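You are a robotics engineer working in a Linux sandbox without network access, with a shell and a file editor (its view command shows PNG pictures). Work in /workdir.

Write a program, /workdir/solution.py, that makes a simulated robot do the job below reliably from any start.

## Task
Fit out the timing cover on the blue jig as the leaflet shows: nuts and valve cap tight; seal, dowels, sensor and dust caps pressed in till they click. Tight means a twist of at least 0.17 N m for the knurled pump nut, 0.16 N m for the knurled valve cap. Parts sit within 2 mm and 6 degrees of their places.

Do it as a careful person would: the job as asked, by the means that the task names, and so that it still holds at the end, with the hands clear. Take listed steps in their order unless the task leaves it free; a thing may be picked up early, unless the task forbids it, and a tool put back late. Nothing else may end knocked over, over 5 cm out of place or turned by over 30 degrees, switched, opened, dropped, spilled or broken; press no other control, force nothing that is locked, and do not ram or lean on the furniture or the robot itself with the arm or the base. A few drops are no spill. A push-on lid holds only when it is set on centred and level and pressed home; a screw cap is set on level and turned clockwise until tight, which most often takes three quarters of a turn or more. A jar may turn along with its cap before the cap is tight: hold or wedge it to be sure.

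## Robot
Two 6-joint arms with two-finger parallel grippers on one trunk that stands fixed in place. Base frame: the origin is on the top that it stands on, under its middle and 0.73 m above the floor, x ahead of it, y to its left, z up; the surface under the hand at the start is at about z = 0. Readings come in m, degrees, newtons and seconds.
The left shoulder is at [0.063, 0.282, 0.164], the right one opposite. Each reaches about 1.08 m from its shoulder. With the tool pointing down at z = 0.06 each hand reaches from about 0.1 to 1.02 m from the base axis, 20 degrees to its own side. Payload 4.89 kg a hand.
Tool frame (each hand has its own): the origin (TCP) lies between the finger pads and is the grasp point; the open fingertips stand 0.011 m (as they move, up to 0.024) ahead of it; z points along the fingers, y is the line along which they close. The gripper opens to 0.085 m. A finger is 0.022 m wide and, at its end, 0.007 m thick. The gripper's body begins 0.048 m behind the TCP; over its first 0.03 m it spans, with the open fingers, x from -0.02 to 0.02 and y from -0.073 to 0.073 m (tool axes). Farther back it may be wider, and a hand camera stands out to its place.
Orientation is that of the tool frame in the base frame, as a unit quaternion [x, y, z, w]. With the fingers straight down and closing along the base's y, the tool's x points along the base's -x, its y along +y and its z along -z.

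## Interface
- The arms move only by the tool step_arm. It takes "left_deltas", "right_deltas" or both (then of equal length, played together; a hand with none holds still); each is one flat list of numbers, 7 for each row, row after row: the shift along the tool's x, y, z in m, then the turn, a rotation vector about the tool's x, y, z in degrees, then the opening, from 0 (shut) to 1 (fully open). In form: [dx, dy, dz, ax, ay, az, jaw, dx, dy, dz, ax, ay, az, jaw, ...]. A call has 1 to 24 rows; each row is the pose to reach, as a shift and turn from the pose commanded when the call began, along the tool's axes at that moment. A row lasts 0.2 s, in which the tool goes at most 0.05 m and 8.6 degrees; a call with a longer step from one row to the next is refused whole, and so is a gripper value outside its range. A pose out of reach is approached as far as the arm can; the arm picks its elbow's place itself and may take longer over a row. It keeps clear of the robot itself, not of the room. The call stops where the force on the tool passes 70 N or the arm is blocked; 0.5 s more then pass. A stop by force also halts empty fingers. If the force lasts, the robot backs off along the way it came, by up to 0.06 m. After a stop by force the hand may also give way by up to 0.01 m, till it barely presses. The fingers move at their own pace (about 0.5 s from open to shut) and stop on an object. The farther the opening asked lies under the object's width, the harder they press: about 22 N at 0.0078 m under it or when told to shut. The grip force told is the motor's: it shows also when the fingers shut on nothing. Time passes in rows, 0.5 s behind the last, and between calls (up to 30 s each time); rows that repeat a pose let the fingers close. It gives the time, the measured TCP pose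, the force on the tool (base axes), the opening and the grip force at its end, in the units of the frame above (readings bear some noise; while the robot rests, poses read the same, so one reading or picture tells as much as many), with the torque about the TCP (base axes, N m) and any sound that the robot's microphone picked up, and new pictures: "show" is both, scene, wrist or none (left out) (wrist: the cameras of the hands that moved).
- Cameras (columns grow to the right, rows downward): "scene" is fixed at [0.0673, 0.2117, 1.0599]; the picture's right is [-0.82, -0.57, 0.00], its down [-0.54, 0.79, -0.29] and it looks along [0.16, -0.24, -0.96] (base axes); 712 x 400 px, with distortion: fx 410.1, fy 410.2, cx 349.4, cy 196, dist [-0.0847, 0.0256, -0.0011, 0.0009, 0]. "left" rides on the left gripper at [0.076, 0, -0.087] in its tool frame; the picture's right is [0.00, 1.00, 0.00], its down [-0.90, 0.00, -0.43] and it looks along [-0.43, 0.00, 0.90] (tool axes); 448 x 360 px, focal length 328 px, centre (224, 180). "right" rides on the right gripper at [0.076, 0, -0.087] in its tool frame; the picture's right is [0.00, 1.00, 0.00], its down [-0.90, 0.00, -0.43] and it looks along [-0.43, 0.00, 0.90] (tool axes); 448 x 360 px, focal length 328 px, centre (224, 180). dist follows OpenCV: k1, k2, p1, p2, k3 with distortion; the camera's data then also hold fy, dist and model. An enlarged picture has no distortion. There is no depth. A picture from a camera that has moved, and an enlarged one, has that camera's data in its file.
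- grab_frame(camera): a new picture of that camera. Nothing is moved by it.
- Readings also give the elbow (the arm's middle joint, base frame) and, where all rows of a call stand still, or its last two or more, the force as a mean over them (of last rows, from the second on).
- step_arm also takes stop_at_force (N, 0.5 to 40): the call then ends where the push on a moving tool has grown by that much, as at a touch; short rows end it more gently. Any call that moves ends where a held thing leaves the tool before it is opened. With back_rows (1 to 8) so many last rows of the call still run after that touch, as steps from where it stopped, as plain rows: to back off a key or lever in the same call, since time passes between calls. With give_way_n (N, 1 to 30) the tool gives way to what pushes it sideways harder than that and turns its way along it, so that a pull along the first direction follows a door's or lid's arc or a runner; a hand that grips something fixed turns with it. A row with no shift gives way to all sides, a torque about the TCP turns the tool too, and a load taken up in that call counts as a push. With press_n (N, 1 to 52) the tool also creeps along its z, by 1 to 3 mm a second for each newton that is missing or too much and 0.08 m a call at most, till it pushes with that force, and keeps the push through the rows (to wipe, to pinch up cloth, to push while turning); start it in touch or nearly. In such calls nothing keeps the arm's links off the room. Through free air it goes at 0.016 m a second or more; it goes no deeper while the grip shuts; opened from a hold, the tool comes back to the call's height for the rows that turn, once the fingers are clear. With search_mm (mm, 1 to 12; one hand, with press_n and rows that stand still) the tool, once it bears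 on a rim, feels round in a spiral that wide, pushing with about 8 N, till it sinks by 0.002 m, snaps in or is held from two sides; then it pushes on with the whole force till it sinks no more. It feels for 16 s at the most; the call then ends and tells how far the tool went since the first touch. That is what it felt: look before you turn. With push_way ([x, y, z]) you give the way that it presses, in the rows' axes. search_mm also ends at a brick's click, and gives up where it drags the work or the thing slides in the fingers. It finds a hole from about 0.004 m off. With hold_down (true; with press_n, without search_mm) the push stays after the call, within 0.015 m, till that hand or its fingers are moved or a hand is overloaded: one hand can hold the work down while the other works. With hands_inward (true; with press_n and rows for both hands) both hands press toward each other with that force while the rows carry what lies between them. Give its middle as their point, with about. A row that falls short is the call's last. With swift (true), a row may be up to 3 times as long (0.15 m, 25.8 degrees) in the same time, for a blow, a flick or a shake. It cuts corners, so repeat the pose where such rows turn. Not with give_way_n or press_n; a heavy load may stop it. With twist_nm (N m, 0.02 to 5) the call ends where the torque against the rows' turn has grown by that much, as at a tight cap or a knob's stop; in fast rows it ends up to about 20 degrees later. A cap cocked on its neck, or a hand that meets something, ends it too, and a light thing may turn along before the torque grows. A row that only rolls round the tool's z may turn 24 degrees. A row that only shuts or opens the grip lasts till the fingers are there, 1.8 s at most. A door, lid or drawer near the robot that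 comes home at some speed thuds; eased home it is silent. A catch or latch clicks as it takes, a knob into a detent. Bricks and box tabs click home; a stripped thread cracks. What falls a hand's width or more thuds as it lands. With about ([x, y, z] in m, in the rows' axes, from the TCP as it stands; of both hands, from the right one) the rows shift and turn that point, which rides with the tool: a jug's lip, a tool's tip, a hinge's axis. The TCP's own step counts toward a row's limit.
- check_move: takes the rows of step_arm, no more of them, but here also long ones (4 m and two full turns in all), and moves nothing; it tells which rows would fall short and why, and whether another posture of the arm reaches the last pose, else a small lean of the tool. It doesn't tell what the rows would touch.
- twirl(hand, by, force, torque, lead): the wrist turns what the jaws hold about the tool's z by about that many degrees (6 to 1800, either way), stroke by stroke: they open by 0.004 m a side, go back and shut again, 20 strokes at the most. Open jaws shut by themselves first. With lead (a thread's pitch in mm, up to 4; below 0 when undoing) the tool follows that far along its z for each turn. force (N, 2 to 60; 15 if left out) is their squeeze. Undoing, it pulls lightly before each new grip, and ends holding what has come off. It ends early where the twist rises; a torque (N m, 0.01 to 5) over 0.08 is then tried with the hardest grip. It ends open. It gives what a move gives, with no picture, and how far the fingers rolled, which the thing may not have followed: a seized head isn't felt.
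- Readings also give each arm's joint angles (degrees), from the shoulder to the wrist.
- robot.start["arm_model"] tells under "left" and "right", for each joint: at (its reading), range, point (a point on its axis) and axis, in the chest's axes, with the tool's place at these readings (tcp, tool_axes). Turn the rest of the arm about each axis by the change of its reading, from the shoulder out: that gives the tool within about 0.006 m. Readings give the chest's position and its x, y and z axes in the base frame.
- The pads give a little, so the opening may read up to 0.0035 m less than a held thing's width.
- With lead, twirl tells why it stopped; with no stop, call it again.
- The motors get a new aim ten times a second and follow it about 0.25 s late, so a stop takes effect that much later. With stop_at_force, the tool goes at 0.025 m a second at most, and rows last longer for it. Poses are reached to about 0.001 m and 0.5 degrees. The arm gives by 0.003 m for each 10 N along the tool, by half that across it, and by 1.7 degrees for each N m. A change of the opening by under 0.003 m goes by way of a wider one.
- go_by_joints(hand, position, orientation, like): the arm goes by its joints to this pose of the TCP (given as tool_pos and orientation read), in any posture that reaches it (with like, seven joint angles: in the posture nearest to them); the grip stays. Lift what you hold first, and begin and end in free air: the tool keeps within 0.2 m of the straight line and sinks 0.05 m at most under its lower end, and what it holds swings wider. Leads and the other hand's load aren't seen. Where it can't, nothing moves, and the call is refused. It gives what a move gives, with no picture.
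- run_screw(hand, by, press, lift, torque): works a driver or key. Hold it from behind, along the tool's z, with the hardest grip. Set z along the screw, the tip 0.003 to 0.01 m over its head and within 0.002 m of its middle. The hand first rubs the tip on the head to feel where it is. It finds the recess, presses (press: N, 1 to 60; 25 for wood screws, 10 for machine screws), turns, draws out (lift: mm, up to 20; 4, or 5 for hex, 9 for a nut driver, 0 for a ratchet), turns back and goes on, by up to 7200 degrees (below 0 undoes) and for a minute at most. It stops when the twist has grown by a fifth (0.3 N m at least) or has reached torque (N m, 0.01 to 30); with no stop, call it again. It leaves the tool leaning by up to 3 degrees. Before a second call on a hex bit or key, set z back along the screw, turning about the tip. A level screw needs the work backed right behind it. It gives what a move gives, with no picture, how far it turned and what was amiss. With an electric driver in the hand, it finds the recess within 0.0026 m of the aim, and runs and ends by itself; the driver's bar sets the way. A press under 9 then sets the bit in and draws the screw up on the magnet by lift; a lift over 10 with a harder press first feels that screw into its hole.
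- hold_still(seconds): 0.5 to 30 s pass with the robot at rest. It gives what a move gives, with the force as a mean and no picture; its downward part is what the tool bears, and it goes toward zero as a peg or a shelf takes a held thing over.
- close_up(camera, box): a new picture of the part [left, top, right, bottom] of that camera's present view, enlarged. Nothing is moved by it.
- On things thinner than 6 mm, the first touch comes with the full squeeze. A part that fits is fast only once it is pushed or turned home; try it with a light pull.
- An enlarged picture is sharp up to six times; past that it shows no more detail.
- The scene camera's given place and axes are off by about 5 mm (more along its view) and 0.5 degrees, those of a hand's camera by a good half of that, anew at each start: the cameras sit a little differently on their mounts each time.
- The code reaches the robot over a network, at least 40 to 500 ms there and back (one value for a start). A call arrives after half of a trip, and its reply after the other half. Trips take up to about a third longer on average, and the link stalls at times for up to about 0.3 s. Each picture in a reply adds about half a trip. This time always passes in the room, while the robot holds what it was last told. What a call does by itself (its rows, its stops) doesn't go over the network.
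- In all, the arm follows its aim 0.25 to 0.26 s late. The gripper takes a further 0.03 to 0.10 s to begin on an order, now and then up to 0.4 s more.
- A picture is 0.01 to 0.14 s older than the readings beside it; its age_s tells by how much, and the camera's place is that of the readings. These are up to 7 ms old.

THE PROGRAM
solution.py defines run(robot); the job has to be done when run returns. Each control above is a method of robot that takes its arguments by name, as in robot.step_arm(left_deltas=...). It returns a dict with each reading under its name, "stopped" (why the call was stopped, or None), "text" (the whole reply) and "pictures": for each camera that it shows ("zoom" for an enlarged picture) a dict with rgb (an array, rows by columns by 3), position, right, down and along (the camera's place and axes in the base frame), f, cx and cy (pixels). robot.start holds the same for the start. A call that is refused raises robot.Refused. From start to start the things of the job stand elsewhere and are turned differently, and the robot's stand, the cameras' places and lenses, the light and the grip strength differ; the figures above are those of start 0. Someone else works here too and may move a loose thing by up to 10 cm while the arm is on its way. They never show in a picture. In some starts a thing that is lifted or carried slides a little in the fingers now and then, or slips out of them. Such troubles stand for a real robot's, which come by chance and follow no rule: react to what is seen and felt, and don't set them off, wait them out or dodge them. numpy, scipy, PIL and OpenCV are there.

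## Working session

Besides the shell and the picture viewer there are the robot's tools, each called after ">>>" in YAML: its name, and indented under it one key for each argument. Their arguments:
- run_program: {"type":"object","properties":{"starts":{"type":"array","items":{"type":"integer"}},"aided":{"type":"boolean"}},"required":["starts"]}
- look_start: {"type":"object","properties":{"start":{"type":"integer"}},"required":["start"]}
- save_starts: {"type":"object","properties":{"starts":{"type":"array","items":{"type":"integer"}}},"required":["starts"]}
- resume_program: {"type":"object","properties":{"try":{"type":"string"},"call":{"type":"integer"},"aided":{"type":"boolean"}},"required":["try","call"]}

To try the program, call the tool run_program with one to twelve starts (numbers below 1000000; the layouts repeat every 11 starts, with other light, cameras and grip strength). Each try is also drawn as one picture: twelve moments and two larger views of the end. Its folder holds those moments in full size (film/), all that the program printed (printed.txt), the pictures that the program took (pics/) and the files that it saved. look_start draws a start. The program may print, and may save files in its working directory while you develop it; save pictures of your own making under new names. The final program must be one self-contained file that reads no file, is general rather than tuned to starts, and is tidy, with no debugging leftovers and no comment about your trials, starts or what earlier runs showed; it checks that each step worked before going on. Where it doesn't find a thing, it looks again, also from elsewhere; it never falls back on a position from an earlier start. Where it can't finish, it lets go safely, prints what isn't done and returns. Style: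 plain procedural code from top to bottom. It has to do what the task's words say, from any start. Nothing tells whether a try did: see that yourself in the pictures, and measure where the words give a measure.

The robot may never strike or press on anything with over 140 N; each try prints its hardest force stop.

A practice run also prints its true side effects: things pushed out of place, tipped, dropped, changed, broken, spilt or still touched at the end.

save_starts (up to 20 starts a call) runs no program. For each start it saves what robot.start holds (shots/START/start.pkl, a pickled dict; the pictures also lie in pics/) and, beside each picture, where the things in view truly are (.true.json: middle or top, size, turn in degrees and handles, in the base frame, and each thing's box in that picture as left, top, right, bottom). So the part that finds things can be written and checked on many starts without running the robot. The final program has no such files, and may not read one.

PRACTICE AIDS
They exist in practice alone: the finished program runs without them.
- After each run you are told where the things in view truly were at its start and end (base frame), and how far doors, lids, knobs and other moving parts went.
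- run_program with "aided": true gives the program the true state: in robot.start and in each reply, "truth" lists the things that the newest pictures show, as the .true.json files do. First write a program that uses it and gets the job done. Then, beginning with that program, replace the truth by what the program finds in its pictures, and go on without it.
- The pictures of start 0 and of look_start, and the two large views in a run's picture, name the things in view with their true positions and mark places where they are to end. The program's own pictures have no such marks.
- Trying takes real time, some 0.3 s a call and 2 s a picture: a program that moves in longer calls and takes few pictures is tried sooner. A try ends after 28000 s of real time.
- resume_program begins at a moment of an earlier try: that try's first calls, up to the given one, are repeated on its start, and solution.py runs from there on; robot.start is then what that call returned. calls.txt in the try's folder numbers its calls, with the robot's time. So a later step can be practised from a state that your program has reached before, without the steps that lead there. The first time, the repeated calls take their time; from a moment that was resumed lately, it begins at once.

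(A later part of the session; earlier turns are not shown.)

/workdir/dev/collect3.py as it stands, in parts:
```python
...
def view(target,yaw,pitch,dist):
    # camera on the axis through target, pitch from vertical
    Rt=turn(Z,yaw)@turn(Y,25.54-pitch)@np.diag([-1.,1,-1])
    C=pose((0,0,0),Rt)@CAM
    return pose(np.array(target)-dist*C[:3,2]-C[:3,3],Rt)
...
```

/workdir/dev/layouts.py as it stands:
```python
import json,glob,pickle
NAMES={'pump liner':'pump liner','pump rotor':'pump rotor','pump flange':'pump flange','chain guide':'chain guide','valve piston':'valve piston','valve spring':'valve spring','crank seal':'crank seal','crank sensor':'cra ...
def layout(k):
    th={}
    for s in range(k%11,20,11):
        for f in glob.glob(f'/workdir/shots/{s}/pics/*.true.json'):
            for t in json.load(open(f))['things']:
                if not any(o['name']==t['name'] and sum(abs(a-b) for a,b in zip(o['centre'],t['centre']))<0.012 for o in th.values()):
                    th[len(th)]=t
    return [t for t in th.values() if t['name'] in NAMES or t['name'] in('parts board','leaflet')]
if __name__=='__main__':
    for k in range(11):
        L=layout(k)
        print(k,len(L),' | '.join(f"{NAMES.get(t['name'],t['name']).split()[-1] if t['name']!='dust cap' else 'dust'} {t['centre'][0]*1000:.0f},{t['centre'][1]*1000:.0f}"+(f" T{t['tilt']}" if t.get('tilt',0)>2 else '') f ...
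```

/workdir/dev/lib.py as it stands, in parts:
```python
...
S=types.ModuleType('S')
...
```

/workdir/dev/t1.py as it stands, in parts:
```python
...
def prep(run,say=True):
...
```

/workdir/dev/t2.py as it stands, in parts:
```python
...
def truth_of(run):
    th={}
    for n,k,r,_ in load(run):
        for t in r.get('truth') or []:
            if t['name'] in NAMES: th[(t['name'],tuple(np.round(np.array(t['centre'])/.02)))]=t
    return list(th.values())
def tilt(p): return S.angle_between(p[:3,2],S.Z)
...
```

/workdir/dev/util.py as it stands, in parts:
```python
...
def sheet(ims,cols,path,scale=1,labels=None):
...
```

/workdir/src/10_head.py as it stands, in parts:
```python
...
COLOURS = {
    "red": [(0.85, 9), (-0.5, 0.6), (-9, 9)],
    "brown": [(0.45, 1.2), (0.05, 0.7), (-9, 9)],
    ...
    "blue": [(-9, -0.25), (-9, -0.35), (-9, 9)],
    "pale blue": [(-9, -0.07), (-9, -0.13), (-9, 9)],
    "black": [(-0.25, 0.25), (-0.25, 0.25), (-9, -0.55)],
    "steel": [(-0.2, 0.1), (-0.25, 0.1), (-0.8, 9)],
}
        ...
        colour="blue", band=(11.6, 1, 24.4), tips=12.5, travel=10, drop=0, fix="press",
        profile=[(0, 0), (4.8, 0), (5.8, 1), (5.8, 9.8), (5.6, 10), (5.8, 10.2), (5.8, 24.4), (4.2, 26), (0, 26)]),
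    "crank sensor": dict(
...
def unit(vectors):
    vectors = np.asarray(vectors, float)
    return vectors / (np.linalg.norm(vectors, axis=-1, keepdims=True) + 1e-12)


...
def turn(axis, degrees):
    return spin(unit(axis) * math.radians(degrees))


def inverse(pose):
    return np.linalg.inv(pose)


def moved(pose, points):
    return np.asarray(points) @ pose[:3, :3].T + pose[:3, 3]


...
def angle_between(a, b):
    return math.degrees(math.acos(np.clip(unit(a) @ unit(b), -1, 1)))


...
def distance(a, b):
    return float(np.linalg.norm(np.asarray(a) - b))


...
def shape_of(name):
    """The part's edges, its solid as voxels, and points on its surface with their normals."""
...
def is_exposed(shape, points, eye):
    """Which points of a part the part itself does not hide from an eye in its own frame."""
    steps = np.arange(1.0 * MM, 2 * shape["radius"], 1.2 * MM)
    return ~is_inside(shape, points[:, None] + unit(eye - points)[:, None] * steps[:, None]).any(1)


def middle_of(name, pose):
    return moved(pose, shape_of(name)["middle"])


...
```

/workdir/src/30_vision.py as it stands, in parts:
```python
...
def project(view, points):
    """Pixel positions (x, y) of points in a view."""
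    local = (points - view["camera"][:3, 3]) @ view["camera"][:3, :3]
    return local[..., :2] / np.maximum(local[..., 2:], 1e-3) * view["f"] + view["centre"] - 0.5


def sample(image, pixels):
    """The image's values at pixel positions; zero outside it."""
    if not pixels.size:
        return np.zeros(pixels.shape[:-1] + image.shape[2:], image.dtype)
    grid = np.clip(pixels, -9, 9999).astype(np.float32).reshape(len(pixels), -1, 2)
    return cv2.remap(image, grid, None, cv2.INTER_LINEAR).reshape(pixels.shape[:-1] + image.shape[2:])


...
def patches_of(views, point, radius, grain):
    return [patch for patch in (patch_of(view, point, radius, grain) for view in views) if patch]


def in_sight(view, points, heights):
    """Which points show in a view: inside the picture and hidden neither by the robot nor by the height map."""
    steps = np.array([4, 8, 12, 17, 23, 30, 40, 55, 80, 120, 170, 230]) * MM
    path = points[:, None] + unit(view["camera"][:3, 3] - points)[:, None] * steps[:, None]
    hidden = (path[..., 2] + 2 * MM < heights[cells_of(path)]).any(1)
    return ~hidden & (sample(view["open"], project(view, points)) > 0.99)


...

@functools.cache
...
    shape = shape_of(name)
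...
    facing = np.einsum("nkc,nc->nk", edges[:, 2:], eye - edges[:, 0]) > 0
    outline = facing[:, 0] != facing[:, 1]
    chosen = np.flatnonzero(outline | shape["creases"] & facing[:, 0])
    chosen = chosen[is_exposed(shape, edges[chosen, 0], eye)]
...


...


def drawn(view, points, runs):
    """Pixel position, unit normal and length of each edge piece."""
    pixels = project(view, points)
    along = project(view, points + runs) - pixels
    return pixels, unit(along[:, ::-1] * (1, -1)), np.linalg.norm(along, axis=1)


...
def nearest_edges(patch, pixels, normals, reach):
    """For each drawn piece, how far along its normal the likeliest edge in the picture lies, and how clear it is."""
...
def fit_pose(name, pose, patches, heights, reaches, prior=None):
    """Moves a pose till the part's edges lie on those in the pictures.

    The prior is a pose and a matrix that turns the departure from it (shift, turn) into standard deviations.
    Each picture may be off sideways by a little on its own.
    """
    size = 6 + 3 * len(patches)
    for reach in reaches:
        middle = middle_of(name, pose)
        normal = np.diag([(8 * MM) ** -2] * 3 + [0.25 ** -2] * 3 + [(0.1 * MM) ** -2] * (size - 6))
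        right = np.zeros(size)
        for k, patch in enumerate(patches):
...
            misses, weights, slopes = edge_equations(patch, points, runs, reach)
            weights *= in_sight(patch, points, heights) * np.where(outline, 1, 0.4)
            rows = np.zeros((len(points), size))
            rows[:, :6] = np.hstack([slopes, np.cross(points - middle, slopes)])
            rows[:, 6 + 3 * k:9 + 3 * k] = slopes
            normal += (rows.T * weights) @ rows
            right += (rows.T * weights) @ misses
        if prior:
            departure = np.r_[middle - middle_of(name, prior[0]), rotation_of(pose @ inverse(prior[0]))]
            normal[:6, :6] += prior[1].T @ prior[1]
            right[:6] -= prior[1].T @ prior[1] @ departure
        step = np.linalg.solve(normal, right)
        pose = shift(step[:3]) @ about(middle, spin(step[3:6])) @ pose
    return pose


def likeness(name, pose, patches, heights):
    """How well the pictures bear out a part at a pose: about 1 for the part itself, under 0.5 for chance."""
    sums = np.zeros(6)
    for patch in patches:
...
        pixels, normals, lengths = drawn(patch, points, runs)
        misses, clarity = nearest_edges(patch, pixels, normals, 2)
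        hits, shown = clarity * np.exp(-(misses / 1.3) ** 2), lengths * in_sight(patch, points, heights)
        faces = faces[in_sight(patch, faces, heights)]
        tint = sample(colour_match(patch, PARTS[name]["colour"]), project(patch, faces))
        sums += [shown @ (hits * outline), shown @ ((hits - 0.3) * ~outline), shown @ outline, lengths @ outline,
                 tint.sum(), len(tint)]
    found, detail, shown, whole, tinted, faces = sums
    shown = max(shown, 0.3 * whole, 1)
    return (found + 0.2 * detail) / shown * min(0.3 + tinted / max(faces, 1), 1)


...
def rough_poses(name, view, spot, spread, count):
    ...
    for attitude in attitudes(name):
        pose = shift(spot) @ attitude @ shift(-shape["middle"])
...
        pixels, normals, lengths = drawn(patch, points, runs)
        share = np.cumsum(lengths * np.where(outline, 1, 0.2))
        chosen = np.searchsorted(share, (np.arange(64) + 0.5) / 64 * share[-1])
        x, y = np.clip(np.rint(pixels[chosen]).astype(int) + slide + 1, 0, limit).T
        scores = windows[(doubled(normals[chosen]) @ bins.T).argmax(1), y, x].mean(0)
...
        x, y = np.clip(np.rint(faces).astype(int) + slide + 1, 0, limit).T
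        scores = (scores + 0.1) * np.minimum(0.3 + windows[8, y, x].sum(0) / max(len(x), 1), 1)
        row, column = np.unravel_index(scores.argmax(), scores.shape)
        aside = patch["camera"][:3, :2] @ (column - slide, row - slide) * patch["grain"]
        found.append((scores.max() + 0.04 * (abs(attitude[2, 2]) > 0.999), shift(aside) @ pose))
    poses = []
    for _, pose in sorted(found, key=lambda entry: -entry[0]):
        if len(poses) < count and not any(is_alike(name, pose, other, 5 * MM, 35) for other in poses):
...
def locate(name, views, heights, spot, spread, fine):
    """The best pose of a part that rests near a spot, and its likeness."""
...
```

```bash
cd /workdir && python - <<'EOF'
p='/workdir/src/30_vision.py'
s=open(p).read()
a=s.index('def edges_in_view'); b=s.index('def drawn(')
s=s[:a]+'''@functools.cache
def aspect_of(name, bearing, slant, away):
    """What a part turns to an eye in its own frame: edge pieces (middles, runs, which are outline) and face points."""
    shape = shape_of(name)
    eye = shape["middle"] + moved(turn(Z, bearing) @ turn(Y, slant), away * Z)
    edges, faces = shape["edges"], shape["surface"][:300]
    facing = np.einsum("nkc,nc->nk", edges[:, 2:], eye - edges[:, 0]) > 0
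    outline = facing[:, 0] != facing[:, 1]
    chosen = np.flatnonzero(outline | shape["creases"] & facing[:, 0])
    chosen = chosen[is_exposed(shape, edges[chosen, 0], eye)]
    faces = faces[(shape["normals"][:300] * unit(eye - faces)).sum(1) > 0.35]
    return edges[chosen, 0], edges[chosen, 1], outline[chosen], faces[is_exposed(shape, faces, eye)]


def aspect_in(view, name, pose):
    """The aspect that a part at a pose turns to a camera, in the base frame."""
    eye = moved(inverse(pose), view["camera"][:3, 3]) - shape_of(name)["middle"]
    bearing = math.degrees(math.atan2(eye[1], eye[0]))
    own = bearing % PARTS[name]["repeat"] if "repeat" in PARTS[name] else 0
    pose = pose @ turn(Z, bearing - own)
    points, runs, outline, faces = aspect_of(name, 10 * round(own / 10), 3 * round(angle_between(eye, Z) / 3),
                                             1.5 ** round(math.log(np.linalg.norm(eye), 1.5)))
    return moved(pose, points), runs @ pose[:3, :3].T, outline, moved(pose, faces)


'''+s[b:]
s=s.replace('''            points, runs, outline = edges_in_view(name, pose, patch)
            misses, weights''','''            points, runs, outline, _ = aspect_in(patch, name, pose)
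            misses, weights''')
s=s.replace('''        points, runs, outline = edges_in_view(name, pose, patch)''','''        points, runs, outline, faces = aspect_in(patch, name, pose)''')
s=s.replace('''        faces = faces_in_view(name, pose, patch, 300)
''','')
s=s.replace("faces = project(patch, faces_in_view(name, pose, patch, 80))","faces = project(patch, faces[:24])")
open(p,'w').write(s)
EOF
cat >> dev/lib.py <<'EOF'
def overlay(view,parts,centre,radius,size=220,gain=None):
    """Crop around centre with the parts' edges drawn."""
    c=S.project(view,centre); depth=(centre-view['camera'][:3,3])@view['camera'][:3,2]; h=radius/max(depth,.02)*view['f']; k=size/2/h
    M=np.array([[k,0,size/2-.5-k*c[0]],[0,k,size/2-.5-k*c[1]]])
    g=gain or 120/np.mean(view['grey'])
    im=np.uint8(np.clip(cv2.warpAffine(view['rgb'],M,(size,size),flags=cv2.INTER_CUBIC)*g,0,255))
    for name,pose in parts:
        pts,runs,outl,_=S.aspect_in(view,name,pose)
        for p,o in zip(S.project(view,pts)@M[:,:2].T+M[:,2],outl):
            if 0<=p[0]<size-1 and 0<=p[1]<size-1: im[int(p[1]+.5),int(p[0]+.5)]=(0,255,0) if o else (255,0,255)
    return im
EOF
cat > dev/t3.py <<'EOF'
# colour statistics and likeness of true parts, in wide and zoomed views
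from t2 import *
import collections
stats=collections.defaultdict(list); ims=[]; labs=[]; DB={}
for run in sys.argv[1:]:
    job,V=prep(run,False); DB[run]=[]
    for t in truth_of(run):
        name=NAMES[t['name']]; c=np.array(t['centre']); sh=S.shape_of(name)
        views=[v for v in V if S.in_sight(v,c[None]+[0,0,.01],job['ground'])[0]]
        if len(views)<2: continue
        t0=time.time(); score,pose=S.locate(name,views,job['ground'],c,.004,True); dt=time.time()-t0
        DB[run].append((name,pose,t))
        wide=[v for v in views if not v['zoom'] and v['camera'][2,3]>.35]
        pw=S.patches_of(wide,c,sh['radius']+.02,sh['radius']/25)
        print(f"{run} {name:13s} {score:.2f} wide {S.likeness(name,pose,pw,job['ground']):.2f}",np.round((S.middle_of(name,pose)-c)*1000,1),f"T{tilt(pose):.1f}/{t['tilt']} z{sum(v['zoom'] for v in views)} {dt:.1f}s")
        for p in S.patches_of(views,c,sh['radius']+.02,sh['radius']/25):
            f=S.aspect_in(p,name,pose)[3]; f=f[S.in_sight(p,f,job['ground'])]
            l=np.log((S.sample(p['rgb'],S.project(p,f))+3)/(p['grey']+3))
            stats[name].append(np.column_stack([l[:,0]-l[:,1],l[:,1]-l[:,2],l.max(1)]))
        if wide:
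            ims.append(overlay(wide[0],[(name,pose)],c,sh['radius']*1.4,160)); labs.append(name)
for n,v in stats.items(): print(f'{n:13s}',*np.percentile(np.vstack(v),[5,20,50,80,95],axis=0).T)
sheet(ims[:60],10,'../pics/a.png',labels=labs)
EOF
cd dev && python t3.py 004_start3 004_start0 004_start5
```

```text
004_start3 pump liner    0.73 wide 0.67 [0.3 0.  0. ] T0.4/0 z2 0.5s
004_start3 pump rotor    0.57 wide 0.56 [ 0.1 -0.3  2.9] T0.3/0 z2 1.2s
004_start3 pump flange   0.71 wide 0.72 [-5.5 -7.5  2.4] T1.7/0 z0 1.6s
004_start3 chain guide   0.86 wide 0.61 [-1.  -0.3 -0.5] T177.6/3 z3 1.1s
004_start3 valve piston  0.68 wide 0.66 [-0.6  0.6  0.3] T2.7/0 z0 0.4s
004_start3 valve spring  0.65 wide 0.65 [1.7 1.5 2.8] T4.2/0 z0 0.3s
004_start3 valve cap     0.66 wide 0.66 [-2.7  0.1  3.2] T90.7/86 z1 0.4s
004_start3 dowel         0.54 wide 0.32 [-0.7  0.1 -0.1] T0.4/0 z3 0.6s
004_start3 dowel         0.57 wide 0.32 [-0.3 -0.7  0.2] T0.1/0 z2 0.5s
004_start3 dust cap      0.64 wide 0.64 [ 0.7 -0.   2. ] T7.7/0 z0 0.4s
004_start3 dust cap      0.47 wide 0.20 [-1.  -0.1  0.3] T2.2/0 z1 0.4s
004_start3 pump nut      0.56 wide 0.41 [0.8 0.2 0.1] T90.4/90 z4 0.5s
004_start3 pump nut      0.60 wide 0.91 [ 0.2 -0.6  0.3] T0.2/0 z3 0.4s
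004_start3 crank sensor  0.78 wide 0.62 [1.3 0.3 0. ] T1.7/0 z1 0.6s
004_start0 pump liner    0.67 wide 0.66 [-0.7  0.2 -0.9] T1.3/0 z0 0.6s
004_start0 pump rotor    0.76 wide 0.75 [0.5 0.9 2.8] T3.4/0 z0 0.8s
004_start0 pump flange   0.88 wide 0.71 [6.1 7.3 0.6] T7.6/8 z2 2.2s
004_start0 chain guide   0.92 wide 0.76 [0.9 0.6 0. ] T178.7/0 z3 1.0s
004_start0 valve piston  0.80 wide 0.82 [0.4 1.  4.9] T4.3/0 z0 0.4s
004_start0 valve spring  0.66 wide 0.66 [-0.2  0.5 -0.1] T0.7/0 z0 0.3s
004_start0 crank seal    0.63 wide 0.48 [0.7 0.4 0.5] T0.8/0 z2 0.8s
004_start0 crank sensor  0.83 wide 0.83 [ 2.3  1.5 -1.2] T0.1/0 z0 0.4s
004_start0 valve cap     0.61 wide 0.71 [-0.1 -0.5 -0. ] T1.8/0 z2 0.5s
004_start0 dowel         0.51 wide 0.44 [0.4 0.1 0.1] T0.7/0 z5 0.6s
004_start0 dust cap      0.73 wide 0.78 [ 0.8  0.4 -0.3] T0.2/0 z1 0.5s
004_start0 dust cap      0.81 wide 0.61 [ 0.8  0.5 -0.2] T0.8/0 z3 0.5s
004_start0 pump nut      0.57 wide 0.76 [-0.6 -0.   0.5] T0.5/0 z2 0.6s
004_start0 pump nut      0.60 wide 0.63 [-0.2 -0.4 -0. ] T0.4/0 z2 0.6s
004_start0 dowel         0.59 wide 0.52 [0.6 1.5 0.9] T1.4/0 z1 0.5s
004_start5 pump liner    0.53 wide 0.76 [-0.2 -0.3 -0.2] T2.1/0 z2 0.4s
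004_start5 pump rotor    0.75 wide 0.60 [-0.3 -1.5  0.7] T27.7/27 z2 0.7s
004_start5 pump flange   0.80 wide 0.84 [ -1.7   6.  -10.4] T158.7/17 z0 0.8s
004_start5 chain guide   0.88 wide 0.64 [-0.  -0.  -0.1] T178.7/0 z3 0.7s
004_start5 valve piston  0.66 wide 0.69 [ 0.6 -1.   1. ] T0.3/0 z2 0.4s
004_start5 valve spring  0.79 wide 0.79 [ 0.3 -0.8  0.8] T0.3/0 z0 0.3s
004_start5 crank seal    0.59 wide 0.57 [-0.   0.3  0.5] T0.7/0 z2 0.4s
004_start5 crank sensor  0.63 wide 0.63 [-0.1  0.1 -0.1] T0.7/0 z4 0.5s
004_start5 valve cap     0.67 wide 0.81 [-0.7 -0.4  0.7] T0.7/0 z2 0.4s
004_start5 dust cap      0.49 wide 0.32 [0.  0.1 0.2] T0.5/0 z1 0.4s
004_start5 dust cap      0.78 wide 0.78 [-1.6 -0.  -0.6] T1.5/0 z1 0.3s
004_start5 pump nut      0.86 wide 0.86 [-0.3 -4.  -0.3] T13.0/0 z0 0.3s
004_start5 pump nut      0.66 wide 0.80 [ 0.7 -0.9  0.3] T0.3/0 z3 0.4s
004_start5 dowel         0.73 wide 0.30 [-0.9 -1.5  3. ] T9.0/0 z3 0.4s
004_start5 dowel         0.86 wide 0.60 [-1.8 -0.3  0.2] T4.8/0 z1 0.4s
pump liner    [-0.35 -0.15 -0.02  0.    0.02] [-0.42 -0.25 -0.05 -0.01  0.01] [-1.07 -0.92 -0.45  0.01  0.32]
pump rotor    [-0.23 -0.01  0.01  0.02  0.03] [-0.34 -0.03  0.01  0.02  0.04] [-0.54 -0.24  0.05  0.46  0.73]
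pump flange   [-0.    0.01  0.01  0.02  0.03] [-0.03 -0.01  0.    0.01  0.02] [-0.17  0.25  0.57  0.77  0.87]
chain guide   [0.23 0.29 0.31 0.33 0.36] [0.45 0.85 0.99 1.11 1.37] [-0.42  0.05  0.54  0.63  0.69]
valve piston  [-0.02 -0.    0.01  0.03  0.04] [-0.02 -0.    0.01  0.03  0.05] [-0.53 -0.16  0.29  0.63  0.94]
valve spring  [-0.89 -0.65 -0.47 -0.32 -0.23] [0.22 0.28 0.38 0.49 0.63] [-0.69 -0.35 -0.15  0.04  0.22]
valve cap     [-0.09  0.01  0.03  0.04  0.06] [-0.19 -0.01  0.01  0.03  0.06] [-1.75 -1.13 -0.84 -0.61 -0.4 ]
dowel         [-0.59 -0.5  -0.36 -0.17 -0.02] [-0.65 -0.59 -0.51 -0.33 -0.04] [-0.9  -0.69 -0.38 -0.03  0.41]
dust cap      [0.39 0.71 0.96 1.16 1.27] [0.   0.03 0.06 0.09 0.12] [-0.69 -0.44  0.22  0.42  0.51]
pump nut      [0.03 0.21 0.25 0.28 0.34] [0.29 0.68 0.91 1.05 1.42] [-1.   -0.43  0.05  0.48  0.79]
crank sensor  [-0.11 -0.04  0.    0.02  0.04] [-0.19 -0.08 -0.01  0.01  0.03] [-1.78 -1.54 -1.11 -0.26  0.61]
crank seal    [0.02 0.05 0.42 0.53 0.6 ] [-0.01  0.    0.14  0.21  0.27] [-0.54 -0.25 -0.03  0.21  0.53]
```

View /workdir/pics/a.png

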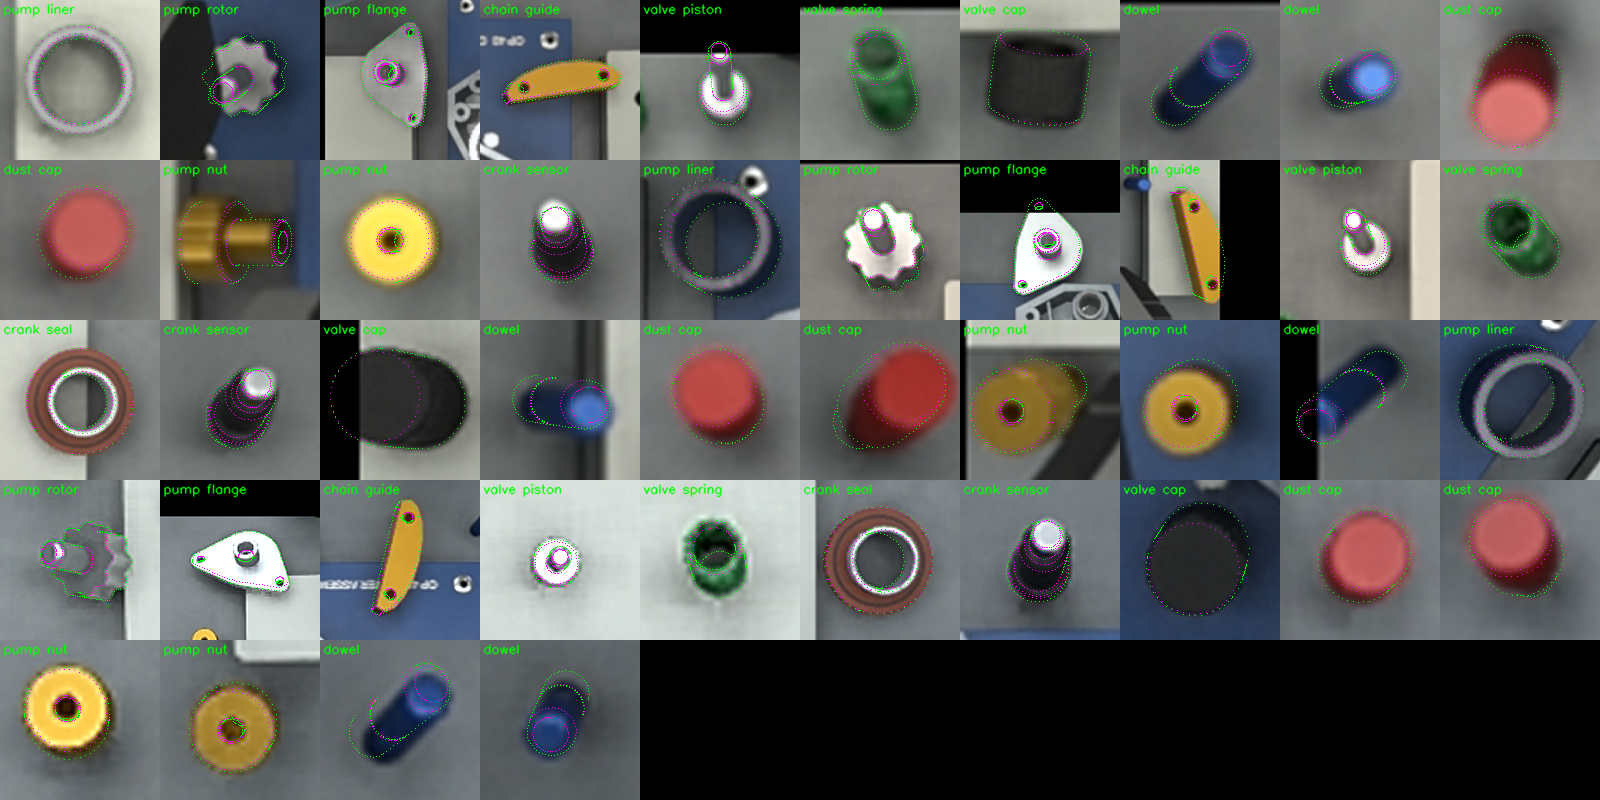

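```bash
cd /workdir && grep -l dist shots/*/pics/000_{left,right}.json | wc -l; python - <<'EOF'
p='/workdir/src/10_head.py'
s=open(p).read()
a=s.index('    "red": ['); b=s.index('    "pale blue"')
s=s[:a]+'''    "red": [(0.55, 9), (-0.2, 0.3), (-9, 9)],
    "brown": [(0.22, 0.9), (0.02, 0.45), (-9, 9)],
    "yellow": [(0.08, 0.55), (0.45, 9), (-9, 9)],
    "green": [(-9, -0.18), (0.12, 9), (-9, 9)],
    "blue": [(-9, -0.18), (-9, -0.36), (-9, 9)],
'''+s[b:]
s=s.replace('(-0.25, 0.25), (-0.25, 0.25), (-9, -0.55)','(-0.15, 0.15), (-0.2, 0.15), (-9, -0.4)')
s=s.replace('(-0.2, 0.1), (-0.25, 0.1), (-0.8, 9)','(-0.12, 0.1), (-0.15, 0.1), (-1.1, 9)')
s=s.replace('(5.8, 9.8), (5.6, 10), (5.8, 10.2), ','')
open(p,'w').write(s)
EOF
cat > dev/t4.py <<'EOF'
from t2 import *
ims=[]; labs=[]
for run in sys.argv[1:]:
    job,V=prep(run,False)
    for t in truth_of(run):
        name=NAMES[t['name']]; c=np.array(t['centre']); sh=S.shape_of(name)
        views=[v for v in V if v['thing'] and S.distance(v['thing']['centre'],c)<.005]
        if len(views)<2: continue
        score,pose=S.locate(name,views,job['ground'],c,.004,True)
        for p,v in list(zip(S.patches_of(views,c,sh['radius']+.02,sh['radius']/70),views))[:2]:
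            pts,runs,outl,f=S.aspect_in(p,name,pose); px,n,L=S.drawn(p,pts,runs); m,cl=S.nearest_edges(p,px,n,2); w=L*outl; sight=S.in_sight(p,pts,job['ground'])
            ims.append(overlay(v,[(name,pose)],S.middle_of(name,pose),sh['radius']*1.15,280))
            labs.append(f"{S.likeness(name,pose,[p],job['ground']):.2f} cl{w@cl/w.sum():.2f} m{w@abs(m)/w.sum():.2f} s{w@sight/w.sum():.2f} g{p['grain']*1000:.2f}")
sheet(ims[:24],6,'../pics/a.png',labels=labs)
EOF
cd dev && python t4.py 003_start17
```

```text
0
```

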